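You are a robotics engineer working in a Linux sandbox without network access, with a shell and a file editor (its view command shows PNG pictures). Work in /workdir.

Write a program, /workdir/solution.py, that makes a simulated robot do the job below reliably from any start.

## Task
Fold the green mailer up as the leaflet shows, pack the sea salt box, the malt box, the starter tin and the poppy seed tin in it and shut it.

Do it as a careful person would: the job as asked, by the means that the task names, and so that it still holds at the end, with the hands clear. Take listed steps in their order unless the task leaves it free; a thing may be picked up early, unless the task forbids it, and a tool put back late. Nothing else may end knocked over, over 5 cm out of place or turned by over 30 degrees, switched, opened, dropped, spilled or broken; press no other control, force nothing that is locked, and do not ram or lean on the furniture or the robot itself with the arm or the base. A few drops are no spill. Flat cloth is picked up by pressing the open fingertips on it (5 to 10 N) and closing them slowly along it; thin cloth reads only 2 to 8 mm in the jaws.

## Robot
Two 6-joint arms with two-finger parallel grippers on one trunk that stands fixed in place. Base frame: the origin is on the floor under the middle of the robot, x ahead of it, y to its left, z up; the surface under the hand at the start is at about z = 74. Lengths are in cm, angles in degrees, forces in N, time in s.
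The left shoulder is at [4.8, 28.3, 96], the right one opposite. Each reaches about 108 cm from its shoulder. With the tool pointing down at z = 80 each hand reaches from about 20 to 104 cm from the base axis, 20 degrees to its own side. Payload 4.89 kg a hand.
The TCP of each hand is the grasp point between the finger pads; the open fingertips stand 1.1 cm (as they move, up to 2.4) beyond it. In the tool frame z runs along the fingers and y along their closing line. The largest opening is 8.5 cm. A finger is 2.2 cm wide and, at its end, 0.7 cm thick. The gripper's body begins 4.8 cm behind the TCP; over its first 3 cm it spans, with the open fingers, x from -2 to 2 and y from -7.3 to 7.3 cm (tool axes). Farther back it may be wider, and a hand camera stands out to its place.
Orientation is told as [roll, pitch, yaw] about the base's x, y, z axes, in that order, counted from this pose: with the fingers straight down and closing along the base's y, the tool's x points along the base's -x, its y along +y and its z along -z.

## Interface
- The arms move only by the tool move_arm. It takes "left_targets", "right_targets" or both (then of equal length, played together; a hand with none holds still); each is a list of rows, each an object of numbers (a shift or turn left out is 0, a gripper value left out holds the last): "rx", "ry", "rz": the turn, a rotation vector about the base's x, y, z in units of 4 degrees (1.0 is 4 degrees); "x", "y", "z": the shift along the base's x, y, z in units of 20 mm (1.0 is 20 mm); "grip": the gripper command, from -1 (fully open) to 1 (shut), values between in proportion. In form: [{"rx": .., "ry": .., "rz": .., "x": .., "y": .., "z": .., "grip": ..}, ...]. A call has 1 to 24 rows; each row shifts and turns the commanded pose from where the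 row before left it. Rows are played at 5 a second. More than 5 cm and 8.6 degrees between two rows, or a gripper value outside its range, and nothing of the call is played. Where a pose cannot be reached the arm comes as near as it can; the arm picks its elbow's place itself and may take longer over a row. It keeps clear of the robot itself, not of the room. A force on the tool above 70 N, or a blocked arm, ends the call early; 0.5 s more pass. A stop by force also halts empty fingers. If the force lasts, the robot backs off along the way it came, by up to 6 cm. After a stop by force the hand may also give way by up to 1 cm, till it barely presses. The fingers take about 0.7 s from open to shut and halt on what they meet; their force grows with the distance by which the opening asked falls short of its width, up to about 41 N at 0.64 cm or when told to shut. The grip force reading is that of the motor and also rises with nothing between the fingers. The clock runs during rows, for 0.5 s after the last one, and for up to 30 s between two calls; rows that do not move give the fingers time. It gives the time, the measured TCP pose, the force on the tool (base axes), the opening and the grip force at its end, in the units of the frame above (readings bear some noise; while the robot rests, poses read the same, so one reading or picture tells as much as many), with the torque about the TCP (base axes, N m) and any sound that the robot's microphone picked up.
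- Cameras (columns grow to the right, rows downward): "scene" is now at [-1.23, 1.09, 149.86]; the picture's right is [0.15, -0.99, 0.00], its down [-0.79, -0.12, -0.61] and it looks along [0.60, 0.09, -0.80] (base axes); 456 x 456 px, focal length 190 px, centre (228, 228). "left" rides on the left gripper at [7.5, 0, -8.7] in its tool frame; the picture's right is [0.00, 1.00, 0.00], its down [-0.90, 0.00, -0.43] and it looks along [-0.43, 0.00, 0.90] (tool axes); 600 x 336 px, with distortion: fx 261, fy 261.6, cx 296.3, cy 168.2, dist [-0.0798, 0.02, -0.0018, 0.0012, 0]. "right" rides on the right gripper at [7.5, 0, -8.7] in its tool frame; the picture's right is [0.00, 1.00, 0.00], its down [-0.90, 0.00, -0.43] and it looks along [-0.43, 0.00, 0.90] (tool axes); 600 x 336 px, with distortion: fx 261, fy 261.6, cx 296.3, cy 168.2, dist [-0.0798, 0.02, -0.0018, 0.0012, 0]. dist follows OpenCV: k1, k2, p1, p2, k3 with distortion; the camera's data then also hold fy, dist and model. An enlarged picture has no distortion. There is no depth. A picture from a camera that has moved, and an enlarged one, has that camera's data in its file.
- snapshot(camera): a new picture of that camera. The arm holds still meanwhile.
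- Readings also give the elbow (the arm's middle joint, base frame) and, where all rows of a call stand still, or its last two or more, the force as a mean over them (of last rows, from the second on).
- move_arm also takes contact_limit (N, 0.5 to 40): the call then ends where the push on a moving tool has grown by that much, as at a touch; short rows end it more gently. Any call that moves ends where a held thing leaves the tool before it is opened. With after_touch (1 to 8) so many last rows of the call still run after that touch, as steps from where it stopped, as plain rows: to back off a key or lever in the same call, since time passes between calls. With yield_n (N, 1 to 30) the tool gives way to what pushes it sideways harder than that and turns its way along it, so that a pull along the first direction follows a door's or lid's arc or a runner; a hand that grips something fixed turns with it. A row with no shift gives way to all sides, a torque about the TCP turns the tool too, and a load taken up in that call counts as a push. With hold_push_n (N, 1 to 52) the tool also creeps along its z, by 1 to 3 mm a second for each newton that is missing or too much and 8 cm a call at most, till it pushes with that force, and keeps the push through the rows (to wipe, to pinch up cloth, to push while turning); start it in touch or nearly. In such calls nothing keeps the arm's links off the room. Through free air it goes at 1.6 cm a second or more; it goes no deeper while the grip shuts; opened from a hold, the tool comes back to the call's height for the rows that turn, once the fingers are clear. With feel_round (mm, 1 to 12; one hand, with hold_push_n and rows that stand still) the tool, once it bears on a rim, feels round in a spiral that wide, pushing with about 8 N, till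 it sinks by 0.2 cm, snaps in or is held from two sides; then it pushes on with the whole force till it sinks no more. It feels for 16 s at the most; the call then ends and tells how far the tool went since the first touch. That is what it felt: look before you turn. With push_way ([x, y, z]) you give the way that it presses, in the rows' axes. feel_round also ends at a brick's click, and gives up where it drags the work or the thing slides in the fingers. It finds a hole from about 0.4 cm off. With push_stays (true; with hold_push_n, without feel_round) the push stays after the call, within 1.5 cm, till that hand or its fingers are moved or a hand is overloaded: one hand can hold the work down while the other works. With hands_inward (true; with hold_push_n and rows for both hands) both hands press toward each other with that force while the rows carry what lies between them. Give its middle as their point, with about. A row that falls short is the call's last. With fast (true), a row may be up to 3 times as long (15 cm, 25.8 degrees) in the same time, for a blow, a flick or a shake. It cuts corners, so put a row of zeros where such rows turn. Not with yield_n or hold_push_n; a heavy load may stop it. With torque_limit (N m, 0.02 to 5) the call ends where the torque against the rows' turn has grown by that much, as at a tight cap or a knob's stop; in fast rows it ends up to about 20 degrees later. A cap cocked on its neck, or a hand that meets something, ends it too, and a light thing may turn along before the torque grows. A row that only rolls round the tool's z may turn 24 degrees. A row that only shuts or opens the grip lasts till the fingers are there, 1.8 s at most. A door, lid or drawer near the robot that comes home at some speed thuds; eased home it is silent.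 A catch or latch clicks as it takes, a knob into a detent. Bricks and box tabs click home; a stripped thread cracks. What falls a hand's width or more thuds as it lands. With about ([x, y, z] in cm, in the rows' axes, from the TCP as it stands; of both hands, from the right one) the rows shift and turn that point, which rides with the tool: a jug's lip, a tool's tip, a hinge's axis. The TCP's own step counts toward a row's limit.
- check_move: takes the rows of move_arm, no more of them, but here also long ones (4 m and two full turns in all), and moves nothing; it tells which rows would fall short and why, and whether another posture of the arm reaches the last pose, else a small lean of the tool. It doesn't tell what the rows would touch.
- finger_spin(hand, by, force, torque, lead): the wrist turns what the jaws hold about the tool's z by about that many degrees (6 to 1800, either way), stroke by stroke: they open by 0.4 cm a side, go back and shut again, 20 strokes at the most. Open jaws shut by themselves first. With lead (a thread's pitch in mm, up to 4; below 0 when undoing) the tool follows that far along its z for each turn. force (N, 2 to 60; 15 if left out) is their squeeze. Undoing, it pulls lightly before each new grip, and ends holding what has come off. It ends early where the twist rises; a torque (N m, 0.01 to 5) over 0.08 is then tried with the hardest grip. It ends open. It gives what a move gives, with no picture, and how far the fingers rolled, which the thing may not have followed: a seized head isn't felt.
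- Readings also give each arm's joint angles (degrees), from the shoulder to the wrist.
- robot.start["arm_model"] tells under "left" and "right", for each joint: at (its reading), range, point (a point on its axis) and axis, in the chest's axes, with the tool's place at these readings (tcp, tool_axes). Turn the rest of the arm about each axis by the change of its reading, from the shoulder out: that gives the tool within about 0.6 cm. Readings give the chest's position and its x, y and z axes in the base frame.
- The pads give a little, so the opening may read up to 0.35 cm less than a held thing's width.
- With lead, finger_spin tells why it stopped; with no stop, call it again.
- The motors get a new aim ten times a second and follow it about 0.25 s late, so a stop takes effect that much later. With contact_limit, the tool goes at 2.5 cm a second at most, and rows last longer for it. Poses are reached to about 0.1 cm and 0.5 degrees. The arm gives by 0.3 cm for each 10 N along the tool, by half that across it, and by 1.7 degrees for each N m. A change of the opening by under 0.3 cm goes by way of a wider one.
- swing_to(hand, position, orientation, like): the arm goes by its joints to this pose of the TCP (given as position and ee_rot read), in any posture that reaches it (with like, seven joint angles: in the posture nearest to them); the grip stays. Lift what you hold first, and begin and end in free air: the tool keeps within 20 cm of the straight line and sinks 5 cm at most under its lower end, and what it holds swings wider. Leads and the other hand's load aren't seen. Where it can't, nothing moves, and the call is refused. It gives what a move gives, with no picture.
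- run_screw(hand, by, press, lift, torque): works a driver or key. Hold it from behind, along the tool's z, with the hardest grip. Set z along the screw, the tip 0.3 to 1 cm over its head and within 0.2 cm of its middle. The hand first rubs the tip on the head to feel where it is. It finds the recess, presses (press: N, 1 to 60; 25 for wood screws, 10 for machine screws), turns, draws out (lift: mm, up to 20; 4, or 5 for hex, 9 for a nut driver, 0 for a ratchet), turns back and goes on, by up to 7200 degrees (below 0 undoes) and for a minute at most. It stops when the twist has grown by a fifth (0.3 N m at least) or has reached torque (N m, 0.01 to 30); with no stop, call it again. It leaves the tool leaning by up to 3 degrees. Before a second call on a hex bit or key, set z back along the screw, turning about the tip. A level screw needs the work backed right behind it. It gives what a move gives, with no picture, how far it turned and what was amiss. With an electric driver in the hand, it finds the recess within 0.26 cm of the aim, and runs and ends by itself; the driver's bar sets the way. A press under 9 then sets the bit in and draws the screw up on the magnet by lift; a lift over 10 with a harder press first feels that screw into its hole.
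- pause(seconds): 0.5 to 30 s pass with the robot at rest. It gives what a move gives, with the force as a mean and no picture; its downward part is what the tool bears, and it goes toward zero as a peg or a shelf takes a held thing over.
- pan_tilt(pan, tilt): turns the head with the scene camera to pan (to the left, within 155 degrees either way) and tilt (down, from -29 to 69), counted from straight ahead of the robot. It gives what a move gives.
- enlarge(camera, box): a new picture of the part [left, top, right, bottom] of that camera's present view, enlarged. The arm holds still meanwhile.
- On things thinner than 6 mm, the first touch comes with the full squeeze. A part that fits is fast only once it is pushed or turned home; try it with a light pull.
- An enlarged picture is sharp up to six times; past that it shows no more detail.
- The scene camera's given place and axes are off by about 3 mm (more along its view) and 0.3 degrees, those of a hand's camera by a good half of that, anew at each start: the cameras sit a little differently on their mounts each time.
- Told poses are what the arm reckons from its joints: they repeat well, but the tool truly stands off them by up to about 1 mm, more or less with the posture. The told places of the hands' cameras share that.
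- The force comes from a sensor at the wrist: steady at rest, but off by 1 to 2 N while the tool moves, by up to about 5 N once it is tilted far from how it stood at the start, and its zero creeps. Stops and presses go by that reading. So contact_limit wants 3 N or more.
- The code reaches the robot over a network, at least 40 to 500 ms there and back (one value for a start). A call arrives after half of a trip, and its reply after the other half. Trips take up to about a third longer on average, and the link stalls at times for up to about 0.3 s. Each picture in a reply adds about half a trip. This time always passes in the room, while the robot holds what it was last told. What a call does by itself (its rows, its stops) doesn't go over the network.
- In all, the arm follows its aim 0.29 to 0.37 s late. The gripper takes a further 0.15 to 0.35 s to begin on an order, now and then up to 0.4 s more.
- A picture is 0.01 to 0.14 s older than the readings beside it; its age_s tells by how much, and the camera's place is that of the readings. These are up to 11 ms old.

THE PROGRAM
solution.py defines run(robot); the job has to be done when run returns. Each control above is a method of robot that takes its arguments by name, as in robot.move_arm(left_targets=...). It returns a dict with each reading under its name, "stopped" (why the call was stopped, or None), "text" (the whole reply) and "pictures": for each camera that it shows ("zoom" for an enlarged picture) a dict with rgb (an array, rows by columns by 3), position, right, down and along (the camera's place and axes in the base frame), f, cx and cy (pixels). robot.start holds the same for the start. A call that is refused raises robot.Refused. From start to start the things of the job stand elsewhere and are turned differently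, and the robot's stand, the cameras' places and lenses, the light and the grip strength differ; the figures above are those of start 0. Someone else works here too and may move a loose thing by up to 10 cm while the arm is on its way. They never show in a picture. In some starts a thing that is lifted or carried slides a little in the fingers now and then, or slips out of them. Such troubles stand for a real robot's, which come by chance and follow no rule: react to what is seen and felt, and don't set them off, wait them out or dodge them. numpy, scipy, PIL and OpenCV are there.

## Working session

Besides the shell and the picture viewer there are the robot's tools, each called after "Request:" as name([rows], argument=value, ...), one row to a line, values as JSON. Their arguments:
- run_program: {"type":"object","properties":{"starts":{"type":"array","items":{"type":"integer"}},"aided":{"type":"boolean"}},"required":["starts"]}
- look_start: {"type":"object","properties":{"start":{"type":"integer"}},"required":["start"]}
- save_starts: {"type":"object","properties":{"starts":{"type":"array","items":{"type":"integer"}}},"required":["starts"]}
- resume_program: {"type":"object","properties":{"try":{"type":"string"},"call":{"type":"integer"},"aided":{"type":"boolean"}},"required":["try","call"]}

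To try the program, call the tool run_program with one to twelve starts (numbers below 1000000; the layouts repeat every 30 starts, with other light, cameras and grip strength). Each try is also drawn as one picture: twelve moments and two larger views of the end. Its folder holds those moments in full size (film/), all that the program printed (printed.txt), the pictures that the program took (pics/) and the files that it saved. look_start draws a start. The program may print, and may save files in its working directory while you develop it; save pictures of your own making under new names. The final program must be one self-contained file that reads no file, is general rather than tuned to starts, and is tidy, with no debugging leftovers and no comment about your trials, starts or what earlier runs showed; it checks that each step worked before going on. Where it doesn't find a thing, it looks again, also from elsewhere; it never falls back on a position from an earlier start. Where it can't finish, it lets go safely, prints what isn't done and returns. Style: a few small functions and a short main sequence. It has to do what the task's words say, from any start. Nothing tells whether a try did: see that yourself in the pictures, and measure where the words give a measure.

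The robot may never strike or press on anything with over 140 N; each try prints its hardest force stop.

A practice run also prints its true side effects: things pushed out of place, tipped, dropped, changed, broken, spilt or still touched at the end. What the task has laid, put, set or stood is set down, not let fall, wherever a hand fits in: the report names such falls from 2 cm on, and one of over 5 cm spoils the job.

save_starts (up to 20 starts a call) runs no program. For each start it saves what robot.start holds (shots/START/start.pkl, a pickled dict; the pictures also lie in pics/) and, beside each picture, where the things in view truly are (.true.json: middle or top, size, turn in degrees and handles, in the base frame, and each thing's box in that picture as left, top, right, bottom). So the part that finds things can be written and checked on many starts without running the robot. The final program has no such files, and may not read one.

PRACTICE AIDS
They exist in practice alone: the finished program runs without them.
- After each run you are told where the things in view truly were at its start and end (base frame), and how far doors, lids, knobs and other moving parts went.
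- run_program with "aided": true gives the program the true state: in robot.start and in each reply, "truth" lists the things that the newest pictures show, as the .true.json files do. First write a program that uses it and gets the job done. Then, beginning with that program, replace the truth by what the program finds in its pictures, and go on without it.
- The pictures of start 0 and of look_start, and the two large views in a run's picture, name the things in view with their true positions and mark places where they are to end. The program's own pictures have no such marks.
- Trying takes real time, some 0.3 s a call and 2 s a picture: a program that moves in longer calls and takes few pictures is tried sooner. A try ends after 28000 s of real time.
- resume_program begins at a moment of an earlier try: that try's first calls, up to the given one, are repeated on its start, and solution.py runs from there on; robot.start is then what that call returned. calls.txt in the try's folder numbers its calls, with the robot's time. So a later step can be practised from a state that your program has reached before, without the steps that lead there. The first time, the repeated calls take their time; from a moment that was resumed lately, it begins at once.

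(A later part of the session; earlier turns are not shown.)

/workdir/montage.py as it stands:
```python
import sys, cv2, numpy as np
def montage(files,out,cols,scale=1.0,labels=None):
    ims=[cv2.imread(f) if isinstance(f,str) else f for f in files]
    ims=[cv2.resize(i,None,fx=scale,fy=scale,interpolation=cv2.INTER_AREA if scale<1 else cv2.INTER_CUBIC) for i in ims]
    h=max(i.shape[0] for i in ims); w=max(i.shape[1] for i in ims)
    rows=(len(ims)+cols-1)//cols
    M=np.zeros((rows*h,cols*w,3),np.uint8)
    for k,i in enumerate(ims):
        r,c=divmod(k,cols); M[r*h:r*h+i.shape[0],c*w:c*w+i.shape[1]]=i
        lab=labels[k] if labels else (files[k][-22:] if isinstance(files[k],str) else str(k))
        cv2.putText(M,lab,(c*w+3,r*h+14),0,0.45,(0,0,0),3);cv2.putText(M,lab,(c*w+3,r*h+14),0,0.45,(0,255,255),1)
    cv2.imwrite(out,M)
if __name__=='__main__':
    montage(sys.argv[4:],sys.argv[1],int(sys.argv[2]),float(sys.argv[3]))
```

```bash
cd /workdir; P=runs/129_start765/pics; python3 montage.py m.png 4 1.0 $P/{017,052,200,201}_zoom.png $(ls runs/129_start779/pics/*_right.png | sort | sed -n '6,9p') ; ls runs/129_start779/pics/*.png | xargs -n1 basename | sed 's/.png//; s/_zoom/z/; s/_left/L/; s/_right/R/; s/_scene/S/' | tr '\n' ' '; head -12 runs/129_start765/log.txt | cut -c1-250
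```

```text
000L 000R 000S 001S 003z 007R 011R 014z 016z 017z 018z 022z 034z 035z 037z 040z 052z 053z 055z 060L 065L 075z 076z 078z 087z 096z 118z 133z 134z 140z 146z 154z 160z 166z 167z 177z 195z 196z 203z 217z 220z 221z 222z 227L 231L 236z 245L 249z 251z 252z 253z 258R 262R 267z 276R 280z 282z 283z 284z 288L 292L 296z 306L 309z 311z 312z 313z 318R 322R 326z 336R 339z 341z 347z 348z 354z 360z 366z 370z 380z 396z 399R 23s #11 calibrate edge [59.90 0.12] corr [-0.18 0.02 0.00]
23s #11 SAVED calibrate
26s #15 choose_goal [66.9 -6.0 -89.9] from [74.9 -10.7 -110.8] err [-0.08 -0.01] 0.2 | malt[73 -38]m0.11 e[-0.0 0.1] popp[102 -38]m0.18 e[0.7 -0.2] sea [86 19]m0.07 e[0.1 0.1] star[70 28]m0.15 e[0.3 0.2]
50s #24 slide_blank [-14 -6 8 22] from [74.9 -10.7 -110.8] to [70.6 -10.9 -89.9] l[-11.2 -3.6 0.2] F[-0 1 -0] w0.0 r[15.3 26.8 0.2] F[-0 -0 -0] w0.0 None
77s #37 slide_blank [-14 6 14 6] from [71.2 -10.7 -91.2] to [66.9 -6.6 -89.9] l[-15.1 7.6 0.2] F[-0 1 -0] w0.0 r[16.1 7.6 0.2] F[-0 -0 -0] w0.0 None
81s #41 place_blank [67.0 -7.2 -90.2] err [-0.03 -0.08] -0.2 | 
81s #41 SAVED place_blank
99s #48 observe [67.0 -7.0 -89.2] e[-0.1 0.0]-0
   stop: stopped in row 2 (left hand): the held thing left the tool
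115s #55 observe [67.0 -7.0 -88.8] e[-0.0 -0.0]0 back=46/46
   stop: stopped in row 2 (left hand): the held thing left the tool
158s #73 observe [66.9 -7.0 -89.1] e[-0.1 -0.0]-0 back=95/94
```

View /workdir/m.png

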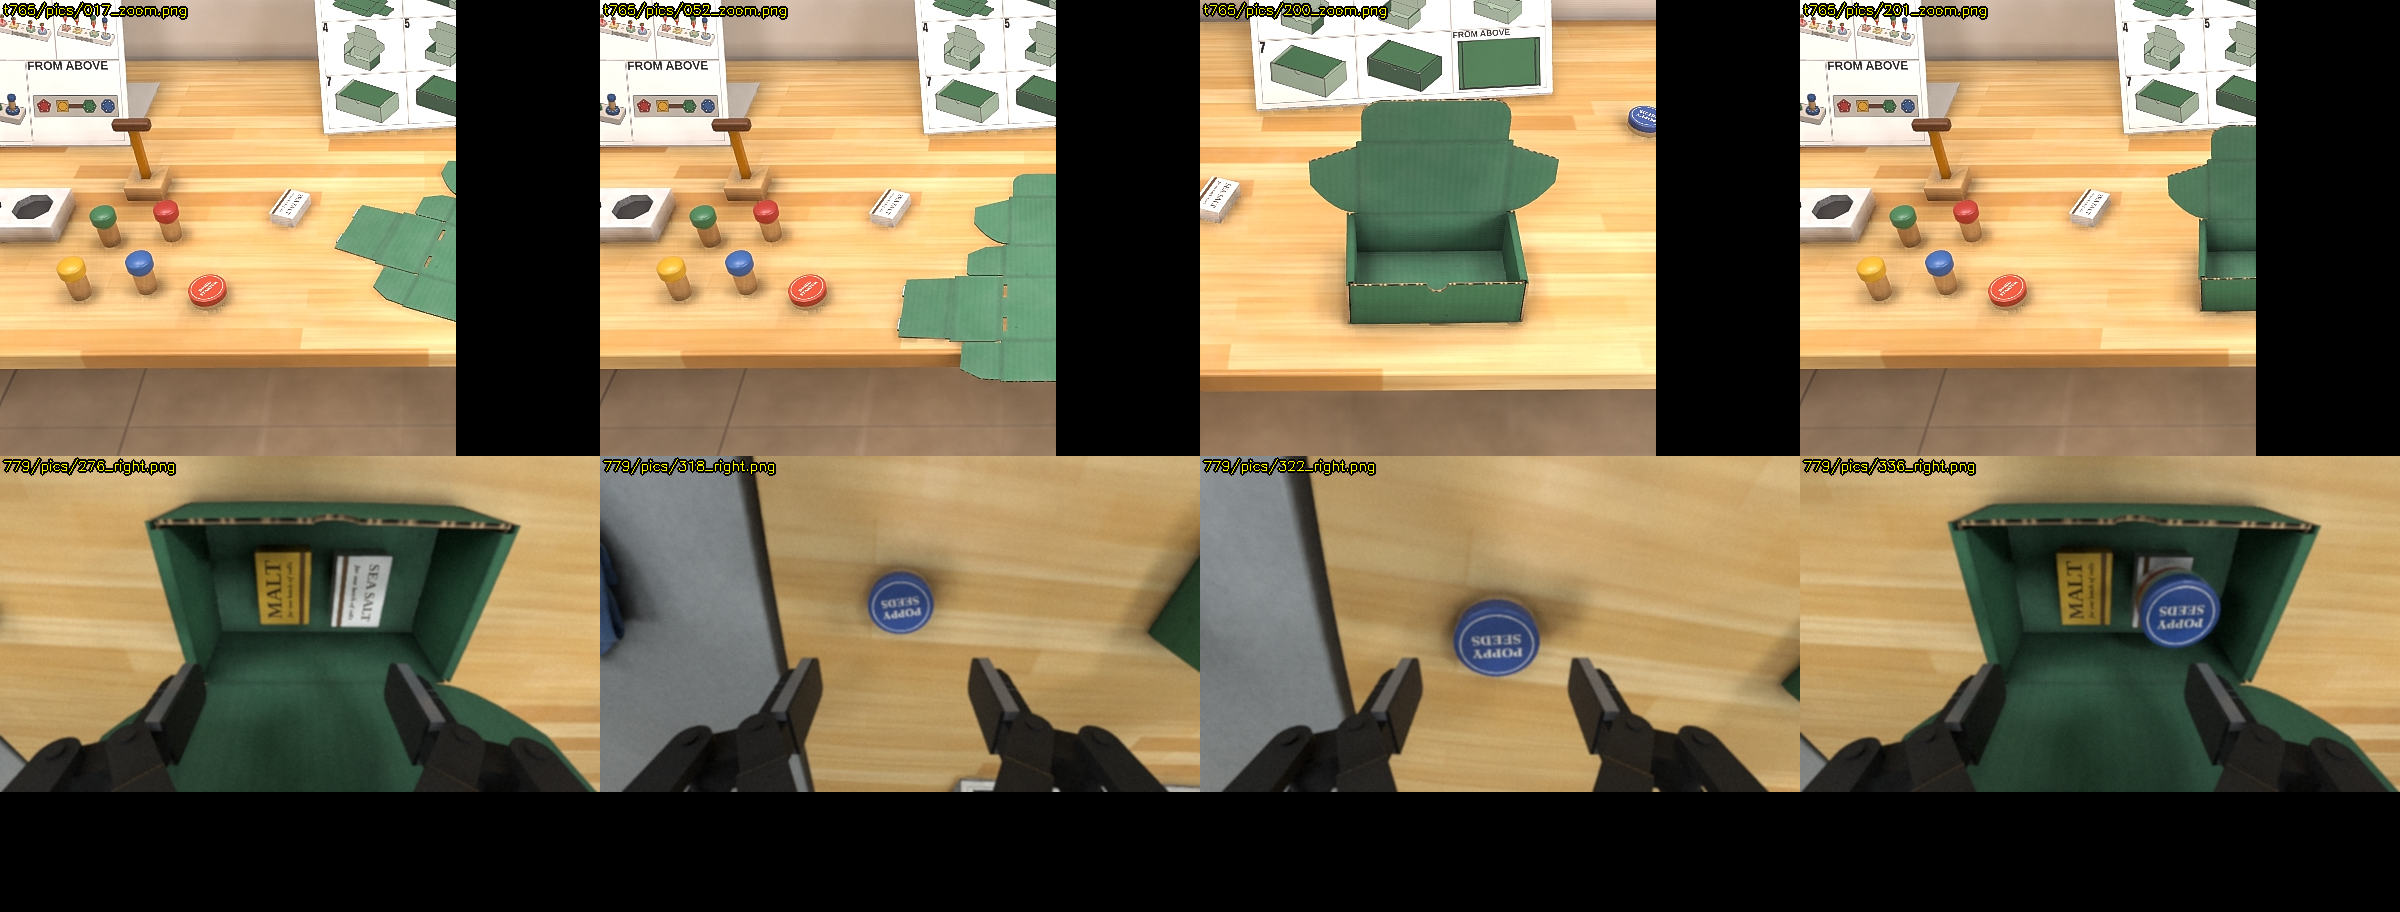

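```bash
cd /workdir && wc -l p*.py && cat mk.sh && cat p6_shut.py && cat p7_main.py
```

```text
  191 p1_base.py
  312 p2_see.py
  464 p3_place.py
  302 p4_fold.py
   91 p5_pack.py
  128 p6_shut.py
   49 p7_main.py
   95 pdev.py
 1632 total
#!/bin/sh
cat p1_base.py p2_see.py p3_place.py p4_fold.py p5_pack.py p6_shut.py p7_main.py "$@" > solution.py


# ---------------------------------------------------------------- shutting

def on_lid(tilt, u, inward, along):
    """A point given from the lid's hinge, when the lid leans forward by tilt."""
    return vec(u, 5.95, 6.22) + turn(x=tilt) @ (0, -inward, along)


def round_lid(side, u, inner, outer, along, tilt=-5):
    """The pose with one fingertip before the lid and one behind it, coming in from the side.

    The hand is kept steep, so that the forearm stays clear of the table when the lid comes down.
    """
    return [on_lid(tilt, side * u, (inner + outer) / 2, along), turn(x=tilt) @ hand(side, 90, 43), max(0, inner - outer)]


def behind_wing(side, angle):
    """One finger turns the wing in, while the other goes behind the lid to squeeze against."""
    (cos, sin), radius = cos_sin(angle), blend(angle, (100, 170), (3.6, 2.8))
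    inner = radius * sin - 0.2 * cos - blend(angle, (80, 100), (0.7, 0))
    outer = blend(angle, (40, 75, 120, 160), (min(inner, 1.5), -1, -0.8, -0.15))
    return round_lid(side, 8.2 + radius * cos + blend(angle, (0, 60), (0, 0.75)) + 0.15 * sin, inner, outer, 5.7)


def behind_flap(tilt, angle):
    (cos, sin), radius = cos_sin(tilt + angle), blend(angle, (60, 104), (3.8, 3))
    axes = hand(-1, 0, 25, blend(tilt + angle, (50, 160), (-5, -35)))
    return against(on_lid(tilt, 4.5, 0, 10.45) + radius * vec(0, -sin, cos), (0, cos, sin), axes)


def round_flap(tilt, angle, radius=1.8):
    """The pose in which the left hand's jaws take the flap from its free edge."""
    cos, sin = cos_sin(tilt + angle)
    return [on_lid(tilt, 1, 0, 10.45) + radius * vec(0, -sin, cos), turn(x=tilt + angle) @ hand(-1, 90, 25)]


def behind_lid(tilt):
    cos, sin = cos_sin(tilt)
    return against(on_lid(tilt, -1, 0, 8.5), (0, cos, sin), hand(-1, 0, 25, -5))


def fold_wing(job, side):
    """Bend a wing so far in that it springs back to square."""
    point, axes, _ = behind_wing(side, -10)
    job.go(side, [[point + (7 * side, 0, 4), axes, 0], point + (4 * side, 2, 2), point + (0, 1.5, 0)])
    job.go(side, [behind_wing(side, angle) for angle in range(-10, 161, 10)], 1.2)
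    job.go(side, [behind_wing(side, angle) for angle in (160, 160, *range(160, 69, -10))], 1.2)
    job.go(side, [job.drawn_back(side, 6)])
    job.mailer['wing', side] = 88
    check(observe(job, ('wing', side))[0] > 75, f'the {HAND[side]} wing does not stay in')


def fold_flap_and_left_wing(job):
    """The right hand holds the lid, across the wing that is still flat."""
    job.park()
    observe(job)
    job.go(1, [[vec(24, 2, 22), hand(1, 90, 45), 5], round_lid(1, 13, 2.5, -2.5, 13), round_lid(1, 6.2, 2.5, -2.5, 5.7)])
    pinch(job, 1, 0.3)
    point, axes, _ = behind_flap(-5, -10)
    job.go(-1, [[vec(-20, 4, 27), axes, 0], point + (0, 1, 5), point])
    job.go(-1, [behind_flap(-5, angle) for angle in range(0, 121, 10)], 1)
    job.go(-1, [job.tip(-1) + (0, -2, 8), vec(-20, 0, 25)])
    job.mailer['flap'] = 60
    check(observe(job, 'flap')[0] > 25, 'the flap does not stay bent')
    fold_wing(job, -1)
    let_go(job, 1)


def fold_right_wing(job):
    """The left hand takes the lid by its flap, and keeps hold of it."""
    job.park()
    observe(job)
    point, axes = round_flap(3, 54, 9)
    job.go(-1, [[point + (-14, -2, 3), axes, 4], point])
    job.go(-1, [round_flap(3, 54)], 1.5)
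    pinch(job, -1, 0.3)
    job.go(-1, [round_flap(-5, 30)], 1)
    job.mailer['flap'] = 30
    fold_wing(job, 1)


def tuck_flap(job):
    """Lower the lid with one hand while the other steers the flap in behind the front wall.

    The lid is held by the spring of its wing alone: a wing that is pinched flat stays bent too far.
    """
    def holding(tilt):
        return round_lid(1, 6.2, 1.2, -0.15, 5.7, tilt)[:2]

    job.go(1, [behind_wing(1, angle) for angle in range(70, 161, 10)], 1.2)
    tilts = range(0, 51, 10)
    job.move({-1: [round_flap(tilt, 30) for tilt in tilts], 1: [holding(tilt) for tilt in tilts]}, 1)
    let_go(job, -1)
    point, axes, _ = behind_flap(50, 30)
    job.go(-1, [[point + (0, -3, 5), axes, 0], point])
    job.go(-1, [behind_flap(50, angle) for angle in range(40, 121, 10)], 1)
    tilts = range(53, 66, 3)
    job.move({-1: [behind_flap(tilt, 120) for tilt in tilts], 1: [holding(tilt) for tilt in tilts]}, 1)
    job.go(-1, [job.tip(-1) + (0, -2.5, 1), job.tip(-1) + (0, -2, 5.5), behind_lid(52), behind_lid(64)], 1.5)
    job.grip(1, 1.8)
    job.go(1, [job.drawn_back(1, 9)], 1.5)


def lid_gap(job):
    """How far the lid's front stands above the walls, seen from the side between the open jaws."""
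    job.go(1, [[vec(24, -1, 12), hand(1, 90, 45), 8.5], vec(22, -1, 5)])
    picture = job.look_from(1)
    job.go(1, [vec(24, -1, 12)])
    v, z = np.meshgrid(np.arange(-4.5, -2.5, 0.1), np.arange(4, 16, 0.1))
    green = shows_card(picture, job.to_robot(np.stack([0 * v + 8.2, v, z], -1))).mean(1) > 0.5
    check(green[:15].any(), 'the shut mailer is not seen')
    return z[green].max() - 6.6


def shut_lid(job):
    tuck_flap(job)
    for force in (6, 9, 12):
        job.go(-1, [behind_lid(tilt) for tilt in range(66, 91, 3)], 1)
        job.go(-1, [job.tip(-1) - (0, 0, 1.5)], 0.2, contact_limit=force)
        job.go(-1, [job.tip(-1) + (0, 0, 5)], 0.5)
        stand_by(job)
        job.mailer.update({'back': 90, 'front': 85, 'lid': 91, 'flap': 88})
        observe(job)
        if lid_gap(job) < 0.6:
            return stand_by(job)
        job.go(-1, [vec(-18, 0, 20), behind_lid(30)])
    raise Trouble('the lid does not stay shut')


# ---------------------------------------------------------------- the job

def withdraw(job):
    """Set down whatever is carried, let go and take the hands away."""
    for side in sorted(HAND, key=job.width, reverse=True):
        with suppress(Trouble, job.robot.Refused):
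            job.sync()
            if job.opening[side] == 0 and job.width(side) > 1.5:
                job.go(side, [job.tip(side) * (1, 1, 0)], 0.4, carrying=True, contact_limit=4)
            if job.width(side) > 0.15:
                job.grip(side, min(job.width(side) + 1.5, 8.5), yielding=True)
            away = job.drawn_back(side, 9)
            job.go(side, [away, np.maximum(away, (-99, -99, 22))], 2, yielding=True)


def attempt(job, step, times):
    """Do a step, and after trouble clear the hands and begin it anew. Returns the trouble that remains."""
    for _ in range(times):
        try:
            return step(job)
        except (Trouble, job.robot.Refused) as trouble:
            remaining = trouble
            withdraw(job)
    return remaining


STEPS = {
    "find the mailer and the table's edge": (calibrate, 2),
    'place the flat mailer': (place_blank, 3),
    'raise the back wall': (fold_back_wall, 3),
    'raise the front wall': (fold_front_wall, 1),
    'fold the ears in and lock the side walls': (fold_side_walls, 1),
    'pack the goods': (pack_goods, 3),
    'fold the flap and the left wing in': (fold_flap_and_left_wing, 3),
    'fold the right wing in': (fold_right_wing, 3),
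    'shut the lid': (shut_lid, 1),
}


def run(robot):
    job = Job(robot)
    for done, (step, times) in enumerate(STEPS.values()):
        trouble = attempt(job, step, times)
        if trouble:
            print(f'Not done: {", ".join(list(STEPS)[done:])} ({trouble}).')
            return
    print('The mailer is folded, packed and shut.')
```

```bash
cd /workdir && cat p5*.py
```

```text
# ---------------------------------------------------------------- packing

OVER_WALL = 10.5   # high enough for a thing that has slid in the fingers


def choose_slot(job, side, good):
    """The lowest place in the tray where a thing stands firmly and the fingers have room."""
    v, u = np.mgrid[-6:6:0.1, -9:9:0.1]
    heights = np.full(u.shape, 2 * HALF_CARD)
    for corners in job.packed:
        heights = np.maximum(heights, corners[:, 2].max() * draw(u.shape, [hull((corners[:, :2] + (9, 6)) * 10)]))

    def area(across, along):
        return np.ones((int(10 * along) | 1, int(10 * across) | 1))

    length, width, _ = good.size
    level = np.maximum(cv2.dilate(heights, area(width + 0.3, length + 0.3)),
                       cv2.dilate(heights, area(width + 2.6, 2.4)) - 0.3)
    unsteady = cv2.erode(heights, area(1.6, 1.6)) < level - 0.4
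    cramped = (abs(u) > np.where(level < 1, 2.85, 3.35)) | (abs(v - 0.4) > 1.5)
    best = (level + 1.5 * unsteady + 99 * cramped - 0.1 * abs(u) - 0.01 * side * u + 0.3 * abs(v - 0.4)).argmin()
    return vec(u.flat[best], v.flat[best], level.flat[best])


def carry_in(job, side, name, grasp):
    """Take the held thing low over the table, then over the side wall and down. Tell whether it may be in the tray."""
    _, lean, width = grasp
    travel(job, side, [vec(23 * side, -1, CARRY_HEIGHT), leaning(-90, lean), 0], carrying=True)
    if not holds(job, side, width):
        return False
    observe(job)
    point = choose_slot(job, side, job.goods[name]) + (0, 0, GRIP_HEIGHT)
    beside, above = vec(17 * side, -1, OVER_WALL), vec(point[0], point[1] - 0.7, OVER_WALL)
    job.go(side, [[beside, leaning(-90, lean)], above], 2.5, carrying=True)
    if holds(job, side, width):
        job.go(side, [point + (0, -0.1, 1.2)], 0.4, carrying=True, contact_limit=8)
    if holds(job, side, width) and job.tip(side)[2] > point[2] + 2.5:
        job.go(side, [above, beside], 2.5, carrying=True)
        set_aside(job, side, name, grasp, area_round(job.mailer, FOLDED))
        return False
    put_down(job, side, point, width)
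    return True


def in_tray(job, good):
    return good is not None and np.all(abs(job.to_mailer(good.centre)) < (8, 5, 5))


def find_in_tray(job, side, name):
    """Look into the tray for a thing, from one place after another."""
    job.go(side, [np.maximum(job.tip(side), (-99, -99, 10))])
    for u, v in ((2, 0.5), (0, 3)):
        job.go(side, [[vec(side * u, v, 11), leaning(-90, 8), 8.5]])
        picture = job.look_from(side)
        seen = [find_good(picture, name, TABLE + level, job.to_robot(vec(0, 0, level)), 9) for level in (0.3, 2.2)]
        seen = [good for good in seen if in_tray(job, good)]
        if seen:
            return min(seen, key=lambda good: good.misfit)
    return None


def pack_good(job, name):
    """Bring a thing into the tray, and return it as it is seen to lie there."""
    inside = None
    for _ in range(8):
        job.park()
        observe(job)
        if in_tray(job, inside):
            return inside
        survey(job, [name])
        if in_tray(job, job.goods[name]):
            return job.goods[name]
        side = side_of(job, name)
        grasp = pick_up(job, side, name)
        inside = None
        if grasp and not suits_tray(job.goods[name], *grasp[1:]):
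            set_aside(job, side, name, grasp, area_round(job.mailer, FOLDED))
        elif grasp and carry_in(job, side, name, grasp):
            inside = find_in_tray(job, side, name)
        travel(job, side, [vec(27 * side, -8, 14), hand(side), 0])
    raise Trouble(f'the {name} could not be packed')


def pack_goods(job):
    """Stand the boxes on the tray's floor and the tins on the boxes."""
    for name in list(COLOURS)[len(job.packed):]:
        good = pack_good(job, name)
        job.packed.append(job.to_mailer(good.corners))
        del job.goods[name]
```

```bash
cd /workdir && cat p1_base.py p2_see.py
```

```text
"""Fold the green mailer, pack the two boxes and the two tins in it, and shut it.

The flat blank is slid to the table's front edge, where a finger can get under it. Its walls are
creased and raised, the side walls are rolled over the ears till their tabs lock, the goods are
set in, and the lid is shut with its wings and flap inside.

Lengths are in cm, angles in degrees. Hand poses are given in the mailer's frame: the origin is
on the table under the middle of the base panel, u runs to the right, v toward the lid and z up.
A side is +1 for the right and -1 for the left, and also names the hand of that side. A pose is
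[fingertip point, orientation, opening]; whatever is left out or None stays as it was.
"""
import re
from contextlib import suppress
from itertools import chain, zip_longest

import cv2
import numpy as np
from scipy.spatial.transform import Rotation

HAND = {-1: 'left', 1: 'right'}
POINTING_DOWN = np.diag([-1.0, 1.0, -1.0])
STILL = [None]
blend = np.interp


class Trouble(Exception):
    """A step has not worked."""


def check(passed, otherwise):
    if not passed:
        raise Trouble(otherwise)


# ---------------------------------------------------------------- geometry

def vec(*values):
    return np.array(values, float)


def cos_sin(angle):
    return np.cos(np.radians(angle)), np.sin(np.radians(angle))


def wrap(angle, period=360):
    return (angle + period / 2) % period - period / 2


def turn(x=0.0, y=0.0, z=0.0):
    """The matrix of a rotation vector."""
    return cv2.Rodrigues(np.radians(vec(x, y, z)))[0]


def turn_between(first, second):
    return np.degrees(Rotation.from_matrix(second @ first.T).as_rotvec())


def tool(camera=-90, lean_u=0, lean_v=0):
    """Fingers down, the camera toward the given bearing, the wrist leaning toward +u and +v."""
    return turn(-lean_v, lean_u) @ turn(z=camera + 180) @ POINTING_DOWN


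def finger_length(opening):
    """How far the fingertips stand beyond the TCP."""
    return 2.39 + 5.7 * (np.sqrt(1 - (opening / 11.4 - 0.105) ** 2) - 0.9945)


def against(point, normal, axes, gap=0.15):
    """The pose in which the shut fingertips bear on a card with this normal at this point."""
    normal = vec(*normal)
    offset = gap + 1.1 * abs(axes[:, 0] @ normal) + 0.7 * abs(axes[:, 1] @ normal)
    return [vec(*point) + offset * normal, axes, 0]


# ---------------------------------------------------------------- the arms

class Arms:
    """Moves the fingertips through poses in the mailer's frame."""

    def __init__(self, robot):
        self.robot, self.reply = robot, robot.start
        self.origin, self.axes = vec(70, 0, 74), turn(z=-90)
        self.opening = {side: min(8.5, self.width(side)) for side in HAND}
        self.aim, self.clicks = {}, 0
        self.sync()

    def to_robot(self, points):
        return points @ self.axes.T + self.origin

    def to_mailer(self, points):
        return (points - self.origin) @ self.axes

    def width(self, side):
        return self.reply[HAND[side] + '_width']

    def squeeze(self, side):
        return self.reply[HAND[side] + '_gripper_force']

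    def measured(self, side):
        angles = self.reply[HAND[side] + '_ee_rot']
        axes = Rotation.from_euler('xyz', angles, degrees=True).as_matrix() @ POINTING_DOWN
        return vec(*self.reply[HAND[side] + '_position']), axes

    def sync(self, sides=HAND):
        self.aim.update({side: self.measured(side) for side in sides})

    def tip(self, side, measured=False):
        place, axes = self.measured(side) if measured else self.aim[side]
        return self.to_mailer(place + axes[:, 2] * finger_length(self.opening[side]))

    def orientation(self, side):
        return self.axes.T @ self.aim[side][1]

    def drawn_back(self, side, distance):
        return self.tip(side) - self.orientation(side)[:, 2] * distance

    def paths(self, poses, step):
        """Each hand's poses with as many between them as the rows need; the hands keep in step."""
        paths = {side: [(self.tip(side), self.orientation(side), self.opening[side])] for side in poses}
        for targets in zip_longest(*poses.values()):
            legs, count = [], 1
            for path, pose in zip(paths.values(), targets):
                pose = (pose + [None, None])[:3] if isinstance(pose, list) else [pose, None, None]
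                point, axes, opening = (old if new is None else new for old, new in zip(path[-1], pose))
                shift, spin, spread = point - path[-1][0], turn_between(path[-1][1], axes), opening - path[-1][2]
                legs.append((*path[-1], shift, spin, spread))
                count = max(count, np.linalg.norm(shift) / step, abs(spread) / 2.5,
                            np.linalg.norm(spin) / min(8, 4 * step + 2))
            for path, (point, axes, opening, shift, spin, spread) in zip(paths.values(), legs):
                path += [(point + part * shift, turn(*part * spin) @ axes, opening + part * spread)
                         for part in np.linspace(0, 1, int(count + 0.999) + 1)[1:]]
        return {side: path[1:] for side, path in paths.items()}

    def rows(self, side, path):
        """The rows that lead along a path, and the aim after them."""
        rows, aim, before = [], self.aim[side], self.opening[side]
        for point, axes, opening in path:
            axes = self.axes @ axes
            place = self.to_robot(point) - axes[:, 2] * finger_length(opening)
            steps = np.round([*(place - aim[0]) / 2, *turn_between(aim[1], axes) / 4], 2)
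            rows.append(dict(zip(('x', 'y', 'z', 'rx', 'ry', 'rz'), map(float, steps))))
            if abs(opening - before) > 1e-6:
                rows[-1]['grip'] = float(np.clip(1 - opening / 4.25, -1, 1))
            aim, before = (aim[0] + 2 * steps[:3], turn(*4 * steps[3:]) @ aim[1]), opening
        return rows, aim

    def move(self, poses, step=3.5, carrying=False, yielding=False, **options):
        """Take the hands through their poses together; tell why they were stopped, if they were."""
        paths, done = self.paths(poses, step), 0
        while done < max(map(len, paths.values())):
            targets = {}
            for side, path in paths.items():
                part = path[done:done + 24]
                targets[HAND[side] + '_targets'], self.aim[side] = self.rows(side, part)
                self.opening[side] = part[-1][2]
            self.reply = self.robot.move_arm(**targets, **options)
            self.clicks += ''.join(re.findall('heard:.*', self.reply['text'])).count('click')
            stopped = self.reply['stopped']
            if stopped:
                self.sync()
                if 'left the tool' in stopped and not carrying:
                    done += max(0, int(re.search(r'row (\d+)', stopped).group(1)) - 1)
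                    self.opening.update({side: path[done][2] + 1e-3 for side, path in paths.items()})
                    paths, done = self.paths({side: map(list, path[done:]) for side, path in paths.items()}, step), 0
                    continue
                check(carrying or 'contact_limit' in options, 'a hand was stopped: ' + stopped)
                return stopped
            if 'hold_push_n' in options:
                self.sync(paths)
            elif not yielding and any(np.linalg.norm(self.measured(s)[0] - self.aim[s][0]) > 1 for s in paths):
                self.sync(paths)
                raise Trouble('a hand did not get to its place')
            done += 24
        return None

    def go(self, side, poses, step=3.5, **options):
        return self.move({side: poses}, step, **options)

    def grip(self, side, opening, **options):
        self.go(side, [[None, None, opening], STILL, STILL], **options)

    def hold_down(self, side, force):
        """Press the card under the fingers on the table, and leave the push on."""
        touched = self.go(side, [self.tip(side) - (0, 0, 2.6)], 0.3, contact_limit=4)
        check(touched, 'the fingers found no card to hold down')
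        self.go(side, [STILL] * 5, hold_push_n=force, push_way=[0, 0, -1], push_stays=True)

    def stop_holding(self, side):
        self.go(side, [self.tip(side) + (0, 0, 2.5), STILL], yielding=True)
        self.sync([side])


# ---------------------------------------------------------------- the mailer's shape

def mailer_panels():
    """For each panel of the flat blank: its parent, a point on its hinge, the hinge's axis and its outline."""
    def whole(*half):
        return [*half, *((-u, v) for u, v in reversed(half))]

    ear = [(9, 5.7), (14, 5.7), (14, 9.8), (11.7, 11.2), (9, 11.3)]
    wing = [(8.2, 11.8), (9, 11.85), (10, 12.2), (11, 13), (12, 14.1), (13.4, 16.2), (13.4, 19.7), (8.2, 21.4)]
    panels = {
        'base': (None, (0, 0), (1, 0), whole((9.33, -5.4), (9.33, 5.4))),
        'front': ('base', (0, -5.4), (-1, 0), whole((9.1, -5.4), (9.1, -11.5))),
        'back': ('base', (0, 5.4), (1, 0), whole((9.1, 5.4), (9.1, 11.5))),
        'lid': ('back', (0, 11.5), (1, 0), whole((8.2, 11.5), (8.2, 21.95))),
        'flap': ('lid', (0, 21.95), (1, 0), whole((7.7, 21.95), (7.7, 25.5), (7.1, 26.9), (5.7, 27.5))),
    }
    for side in HAND:
        for name, parent, outline in (
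                ('front ear', 'front', [(u, -v) for u, v in ear]),
                ('back ear', 'back', ear),
                ('wing', 'lid', wing),
                ('outer', 'base', [(9.33, -5.55), (15.42, -5.55), (15.42, 5.55), (9.33, 5.55)]),
                ('top', ('outer', side), [(15.42, -5.55), (16.1, -5.55), (16.1, 5.55), (15.42, 5.55)]),
                ('inner', ('top', side), [(16.1, -5.1), (22.2, -4.85), (22.2, 4.85), (16.1, 5.1)])):
            outline = [(side * u, v) for u, v in outline]
            panels[name, side] = parent, outline[0], (0, -side), outline
    return {name: (parent, vec(*point, 0), vec(*axis, 0), np.c_[outline, np.zeros(len(outline))])
            for name, (parent, point, axis, outline) in panels.items()}


def along_outline(corners, spacing=0.4):
    """Points along a panel's outline, and their outward normals."""
    points, normals = [], []
    for start, end in zip(corners, np.roll(corners, -1, 0)):
        count = int(np.linalg.norm(end - start) / spacing) + 1
        normal = np.cross(end - start, (0, 0, 1)) / np.linalg.norm(end - start)
        points += list(np.linspace(start, end, 2 * count + 1)[1::2])
        normals += [normal * np.sign(normal @ (start - corners.mean(0)))] * count
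    return np.array(points), np.array(normals)


PANELS = mailer_panels()
EDGES = {name: along_outline(panel[3]) for name, panel in PANELS.items()}
HALF_CARD = 0.15
CARD_COLOUR = vec(81, 123, 95)


def frames(mailer):
    """Each panel's turn and shift, for a mailer given by x, y, z, yaw and the angles of its folds."""
    found = {}
    for name, (parent, point, axis, _) in PANELS.items():
        if parent is None:
            found[name] = turn(z=mailer['yaw']), vec(mailer['x'], mailer['y'], mailer['z'] + HALF_CARD)
        else:
            (axes, shift), fold = found[parent], turn(*axis * mailer.get(name, 0))
            found[name] = axes @ fold, axes @ (point - fold @ point) + shift
    return found


def outlines(mailer):
    return [PANELS[name][3] @ axes.T + shift for name, (axes, shift) in frames(mailer).items()]


# ---------------------------------------------------------------- seeing

class Picture:
    """An undistorted, colour-balanced picture and its camera, whose place may be corrected by a turn and a shift."""

    def __init__(self, data, gains=np.ones(3), correction=(np.eye(3), np.zeros(3))):
        self.lens = np.array([[data['f'], 0, data['cx'] - 0.5],
                              [0, data.get('fy', data['f']), data['cy'] - 0.5], [0, 0, 1]])
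        self.rgb = np.float32(np.minimum(data['rgb'] * gains, 255 * gains.min()))
        if data.get('dist') is not None:
            self.rgb = cv2.undistort(self.rgb, self.lens, vec(*data['dist']))
        self.place = correction[0] @ data['position'] + correction[1]
        self.axes = np.array([data['right'], data['down'], data['along']]) @ correction[0].T

    def project(self, points):
        seen = (points - self.place) @ self.axes.T @ self.lens.T
        return seen[..., :2] / np.maximum(seen[..., 2:], 1)

    def ground(self, pixels, z):
        """The points at this height that the pixels show."""
        rays = np.insert(pixels, 2, 1, axis=-1) @ np.linalg.inv(self.lens).T @ self.axes
        return self.place + rays * (z - self.place[2]) / rays[..., 2:]

    def read(self, points):
        return sample(self.rgb, self.project(points))


def sample(image, pixels):
    return cv2.remap(image, np.float32(pixels), None, cv2.INTER_LINEAR)


def hull(points):
    return cv2.convexHull(np.float32(points))[:, 0]


def draw(shape, polygons):
    mask = np.zeros(shape[:2], np.uint8)
    for polygon in polygons:
        cv2.fillPoly(mask, [np.int32(np.round(np.clip(polygon, -5000, 5000) * 16))], 1, shift=4)
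    return mask


def without_specks(mask, size=7):
    return cv2.morphologyEx(np.uint8(mask), cv2.MORPH_OPEN, np.ones((size, size))) > 0


def tints(rgb):
    """How much red outweighs green, and green outweighs blue, whatever the brightness."""
    red, green, blue = np.moveaxis(rgb, -1, 0)
    return (red - green) / (red + green + 20), (green - blue) / (green + blue + 20)


def greenness(rgb):
    """About 0.2 on the card, 0 on grey or blue things and -0.1 on the wood."""
    red, yellow = tints(rgb)
    return np.minimum(-red, np.maximum(3 * yellow, 0))


def is_grey(red, yellow, level):
    return (abs(red) < 0.07) & (abs(yellow - 0.02) < 0.09) & (level > 53)


def is_white(red, yellow, level):
    return is_grey(red, yellow, level) & (level > 85)


def shows_card(picture, points):
    return greenness(picture.read(points)) > 0.07


def silhouette(picture, mailer):
    """The points of each panel that should lie on the mailer's outline, and their normals in the picture."""
    covered = draw(picture.rgb.shape, map(picture.project, outlines(mailer)))
    points, normals = {}, []
    for name, (axes, shift) in frames(mailer).items():
        edge, outward = EDGES[name]
        edge = edge + (0, 0, HALF_CARD * np.sign((picture.place - shift) @ axes[:, 2]))
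        at, out, on = (picture.project((edge + 0.1 * step) @ axes.T + shift)
                       for step in (0, outward, np.cross(outward, (0, 0, 1))))
        normal = (on - at)[:, ::-1] * (1, -1)
        normal *= np.sign(np.sum(normal * (out - at), 1))[:, None] / (np.hypot(*normal.T)[:, None] + 1e-9)
        near = sample(covered, at[:, None] + normal[:, None] * vec(3, 4, 6)[:, None]).any(1)
        keep = ~near & np.all((at > 4) & (at < vec(*covered.shape[::-1]) - 5), 1)
        points[name] = edge[keep]
        normals.append(normal[keep])
    return points, np.concatenate(normals)


def find_edges(green, pixels, normals, span):
    """How far along each normal the card gives way to the table; NaN where it nowhere does."""
    steps = np.arange(-span - 3, span + 4)
    profile = sample(green, pixels[:, None] + normals[:, None] * steps[:, None])
    inside, outside = profile[:, :-6] + profile[:, 1:-5], profile[:, 5:-1] + profile[:, 6:]
    before, after = profile[:, 3:-3] - 0.04, profile[:, 4:-2] - 0.04
    offsets = steps[3:-3] + before / np.maximum(before - after, 1e-6)
    offsets[~((inside > 0.16) & (outside < -0.06) & (before >= 0) & (after < 0))] = np.inf
    nearest = offsets[np.arange(len(offsets)), np.abs(offsets).argmin(1)]
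    return np.where(np.isfinite(nearest), nearest, np.nan)


def fit_mailer(picture, guess, free, span=16):
    """Fit the values named in free (each with its likely error) to the outline in a picture.

    The outline may also be shrunk all round, as the green ends a little before the card does.
    Also tells how many points of the outline were found where they should be.
    """
    green = greenness(cv2.GaussianBlur(picture.rgb, (0, 0), 0.8))
    mailer, free = {**dict.fromkeys(free, 0), **guess, 'shrunk': 0.7}, {**free, 'shrunk': 0.7}
    start, prior = vec(*(mailer[name] for name in free)), np.diag(1 / vec(*free.values()))

    def projected(state):
        return np.concatenate([picture.project(points[name] @ axes.T + shift)
                               for name, (axes, shift) in frames(state).items()]) - state['shrunk'] * normals

    for width in np.geomspace(span, 3, 8):
        points, normals = silhouette(picture, mailer)
        check(len(normals), 'the mailer is out of sight')
        pixels = projected(mailer)
        offsets = find_edges(green, pixels, normals, int(width))
        slopes = np.array([np.sum((projected({**mailer, name: mailer[name] + 0.05}) - pixels) * normals, 1) / 0.05
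                           for name in free]).T
        known, values = np.isfinite(offsets), vec(*(mailer[name] for name in free))
        change = np.zeros(len(free))
        for _ in range(4):
            weights = 0.3 / np.hypot(1, (offsets - slopes @ change)[known] / (width / 4))
            change = np.linalg.lstsq(np.r_[slopes[known] * weights[:, None], prior],
                                     np.r_[offsets[known] * weights, prior @ (start - values)], rcond=None)[0]
        mailer.update(zip(free, values + change))
    return mailer, np.sum(np.abs(offsets) < 2)


def find_fold(picture, mailer, fold, angles):
    """The angle of a fold at which the panels' cut edges, which are brown, lie best on those in a picture."""
    def lines(panels, width):
        pixels = [np.int32(np.round(picture.project(corners))) for corners in panels]
        return cv2.polylines(np.zeros(green.shape, np.uint8), pixels, True, 1, width) > 0

    green = np.clip(greenness(cv2.GaussianBlur(picture.rgb, (0, 0), 0.8)), 0, 0.2)
    edges = cv2.dilate(green, np.ones((7, 7))) - cv2.erode(green, np.ones((3, 3))) - 0.025
    flat, bent = (outlines({**mailer, fold: angle}) for angle in (0, 90))
    edges[lines([one for one, other in zip(flat, bent) if np.allclose(one, other)], 9)] = 0
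    return max(angles, key=lambda angle: edges[lines(outlines({**mailer, fold: angle}), 1)].sum())


TABLE = 74.0
CELL = 0.5
GRID = np.stack(np.meshgrid(np.arange(35, 125, CELL), np.arange(-70, 70, CELL), 0, indexing='ij'), -1)[:, :, 0]


def on_grid(points):
    return (points[..., 1::-1] - GRID[0, 0, 1::-1]) / CELL


def colour_gains(picture):
    """The factors for red, green and blue that take out a camera's cast, judged by the card on the table."""
    rgb = picture.read(GRID + (0, 0, TABLE))[GRID[..., 0] < 100]
    card = rgb[greenness(rgb) > 0.07]
    return CARD_COLOUR / np.median(card, axis=0) if len(card) > 200 else np.ones(3)


def search_mailer(picture, guess, turns):
    """The rough place of a mailer of known shape anywhere on the table, or None."""
    green = np.float32(shows_card(picture, GRID + (0, 0, guess['z'])))
    best = 0.4, None
    for yaw in guess['yaw'] + turns:
        shadows = [picture.ground(picture.project(corners), guess['z']) for corners in outlines({**guess, 'yaw': yaw})]
        shape = draw((193, 193), [(corners[:, 1::-1] - (guess['y'], guess['x'])) / CELL + 96 for corners in shadows])
        score = cv2.filter2D(green, -1, 2.0 * shape - cv2.dilate(shape, np.ones((13, 13))), borderType=0)
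        x, y, _ = GRID.reshape(-1, 3)[score.argmax()]
        if score.max() / shape.sum() > best[0]:
            best = score.max() / shape.sum(), {**guess, 'x': x, 'y': y, 'yaw': yaw}
    return best[1]


def find_table_edge(picture, height, y):
    """The table's front edge in a picture from above: its x at the given y, and its bearing from the y axis."""
    across, along = np.arange(45, 80, 0.2), np.arange(-30, 30, 0.5)
    best = 0, None
    for bearing in np.arange(-12, 12.1, 0.25):
        x = across[:, None] - along * np.tan(np.radians(bearing))
        rgb = picture.read(np.stack(np.broadcast_arrays(x, y + along, height), -1))
        warmth = rgb[..., 0] - rgb[..., 2]
        bare = (greenness(rgb) < 0.04) & (rgb.max(-1) > 25)
        rise = (np.clip(warmth[4:] - warmth[:-4], -60, 60) * (bare[4:] & bare[:-4])).sum(1)
        rise = np.convolve(rise, (1, 2, 3, 2, 1), 'same') / 9
        if rise.max() > best[0]:
            best = rise.max(), (across[rise.argmax() + 2], bearing)
    return best[1] if best[0] > 400 else None


RIM = np.array([cos_sin(angle) for angle in range(0, 360, 15)])
BRICK = np.array([(x, y, z) for x in (-1, 1) for y in (-1, 1) for z in (-1, 1)])
DISC = np.array([(x, y, z) for x, y in RIM for z in (-1, 1)])
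BOX_POSTURES = [BRICK * half for half in ((2.9, 1.9, 0.95), (2.9, 0.95, 1.9), (1.9, 0.95, 2.9))]
TIN_POSTURES = [DISC * (2.45, 2.45, 0.95), DISC[:, (0, 2, 1)] * (2.45, 0.95, 2.45)]
COLOURS = {  # how each thing usually looks, and how it looks in the shade or overturned
    'sea salt box': (is_white, is_grey),
    'malt box': (lambda red, yellow, level: (red > 0.02) & (red < 0.2) & (yellow > 0.31),
                 lambda red, yellow, level: (red > 0.02) & (red < 0.2) & (yellow > 0.23)),
    'starter tin': (lambda red, yellow, level: (red > 0.08) & (red > yellow + 0.04), is_grey),
    'poppy seed tin': (lambda red, yellow, level: (red < 0.05) & (yellow < -0.03), is_grey),
}


class Good:
    """One of the things to pack, as it lies: its corners in the robot's frame, and how well it was seen."""

    def __init__(self, name, shape, centre, yaw, misfit):
        self.name, self.centre, self.yaw, self.misfit = name, centre, yaw, misfit
        self.size = np.ptp(shape, axis=0)
        self.corners = shape @ turn(z=yaw).T + centre


def fit_good(picture, name, patch, floor, doubt):
    """The place and posture in which a thing's outline matches a patch of pixels best."""
    extent, fits = (patch @ RIM.T).max(0), []
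    for posture, shape in enumerate(BOX_POSTURES if 'box' in name else TIN_POSTURES):
        centre = picture.ground((patch.min(0) + patch.max(0)) / 2, floor + shape[:, 2].max())
        slopes = RIM @ (picture.project(centre + np.eye(3)[:2]) - picture.project(centre)).T
        scale = np.sqrt(2 * np.mean(slopes ** 2))
        for yaw in range(0, 180, 2 if posture == 0 and 'box' in name else 10):
            error = extent - (picture.project(shape @ turn(z=yaw).T + centre) @ RIM.T).max(0)
            error += np.clip(-error.mean(), 0, 1.2 + 0.1 * scale)  # the colour fades at the outline
            shift = np.linalg.lstsq(slopes, error, rcond=None)[0]
            misfit = np.sqrt(np.mean((error - slopes @ shift) ** 2)) / scale
            fits.append((misfit + 0.08 * (posture > 0), yaw, posture, centre + (*shift, 0), shape))
    misfit, yaw, _, centre, shape = min(fits, key=lambda fit: fit[:3])
    return Good(name, shape, centre, yaw, misfit + doubt)


def patches(picture, colour, scale):
    """The outlines of the patches of a colour that are about as large as one of the goods."""
    rgb = cv2.GaussianBlur(picture.rgb, (0, 0), 0.7)
    mask = np.uint8(colour(*tints(rgb), rgb[..., 1]))
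    for operation, size in ((cv2.MORPH_OPEN, 0.15), (cv2.MORPH_CLOSE, 0.8), (cv2.MORPH_OPEN, 0.5)):
        kernel = cv2.getStructuringElement(cv2.MORPH_ELLIPSE, (int(size * scale) | 1,) * 2)
        mask = cv2.morphologyEx(mask, operation, kernel)
    found = [hull(contour) for contour in cv2.findContours(mask, cv2.RETR_EXTERNAL, cv2.CHAIN_APPROX_NONE)[0]]
    return [patch for patch in found if 3 < cv2.contourArea(patch) / scale ** 2 < 90]


def find_good(picture, name, floor, near, within):
    """The best match for a thing within some distance of a point, or None."""
    scale = picture.lens[0, 0] / np.linalg.norm(near - picture.place)
    goods = [fit_good(picture, name, patch, floor, doubt)
             for colour, doubt in zip(COLOURS[name], (0, 0.1)) for patch in patches(picture, colour, scale)]
    goods = [good for good in goods if good.misfit < 0.3 and np.linalg.norm(good.centre - near) < within]
    return min(goods, key=lambda good: good.misfit + 0.2 * np.linalg.norm(good.centre - near) / within, default=None)
```

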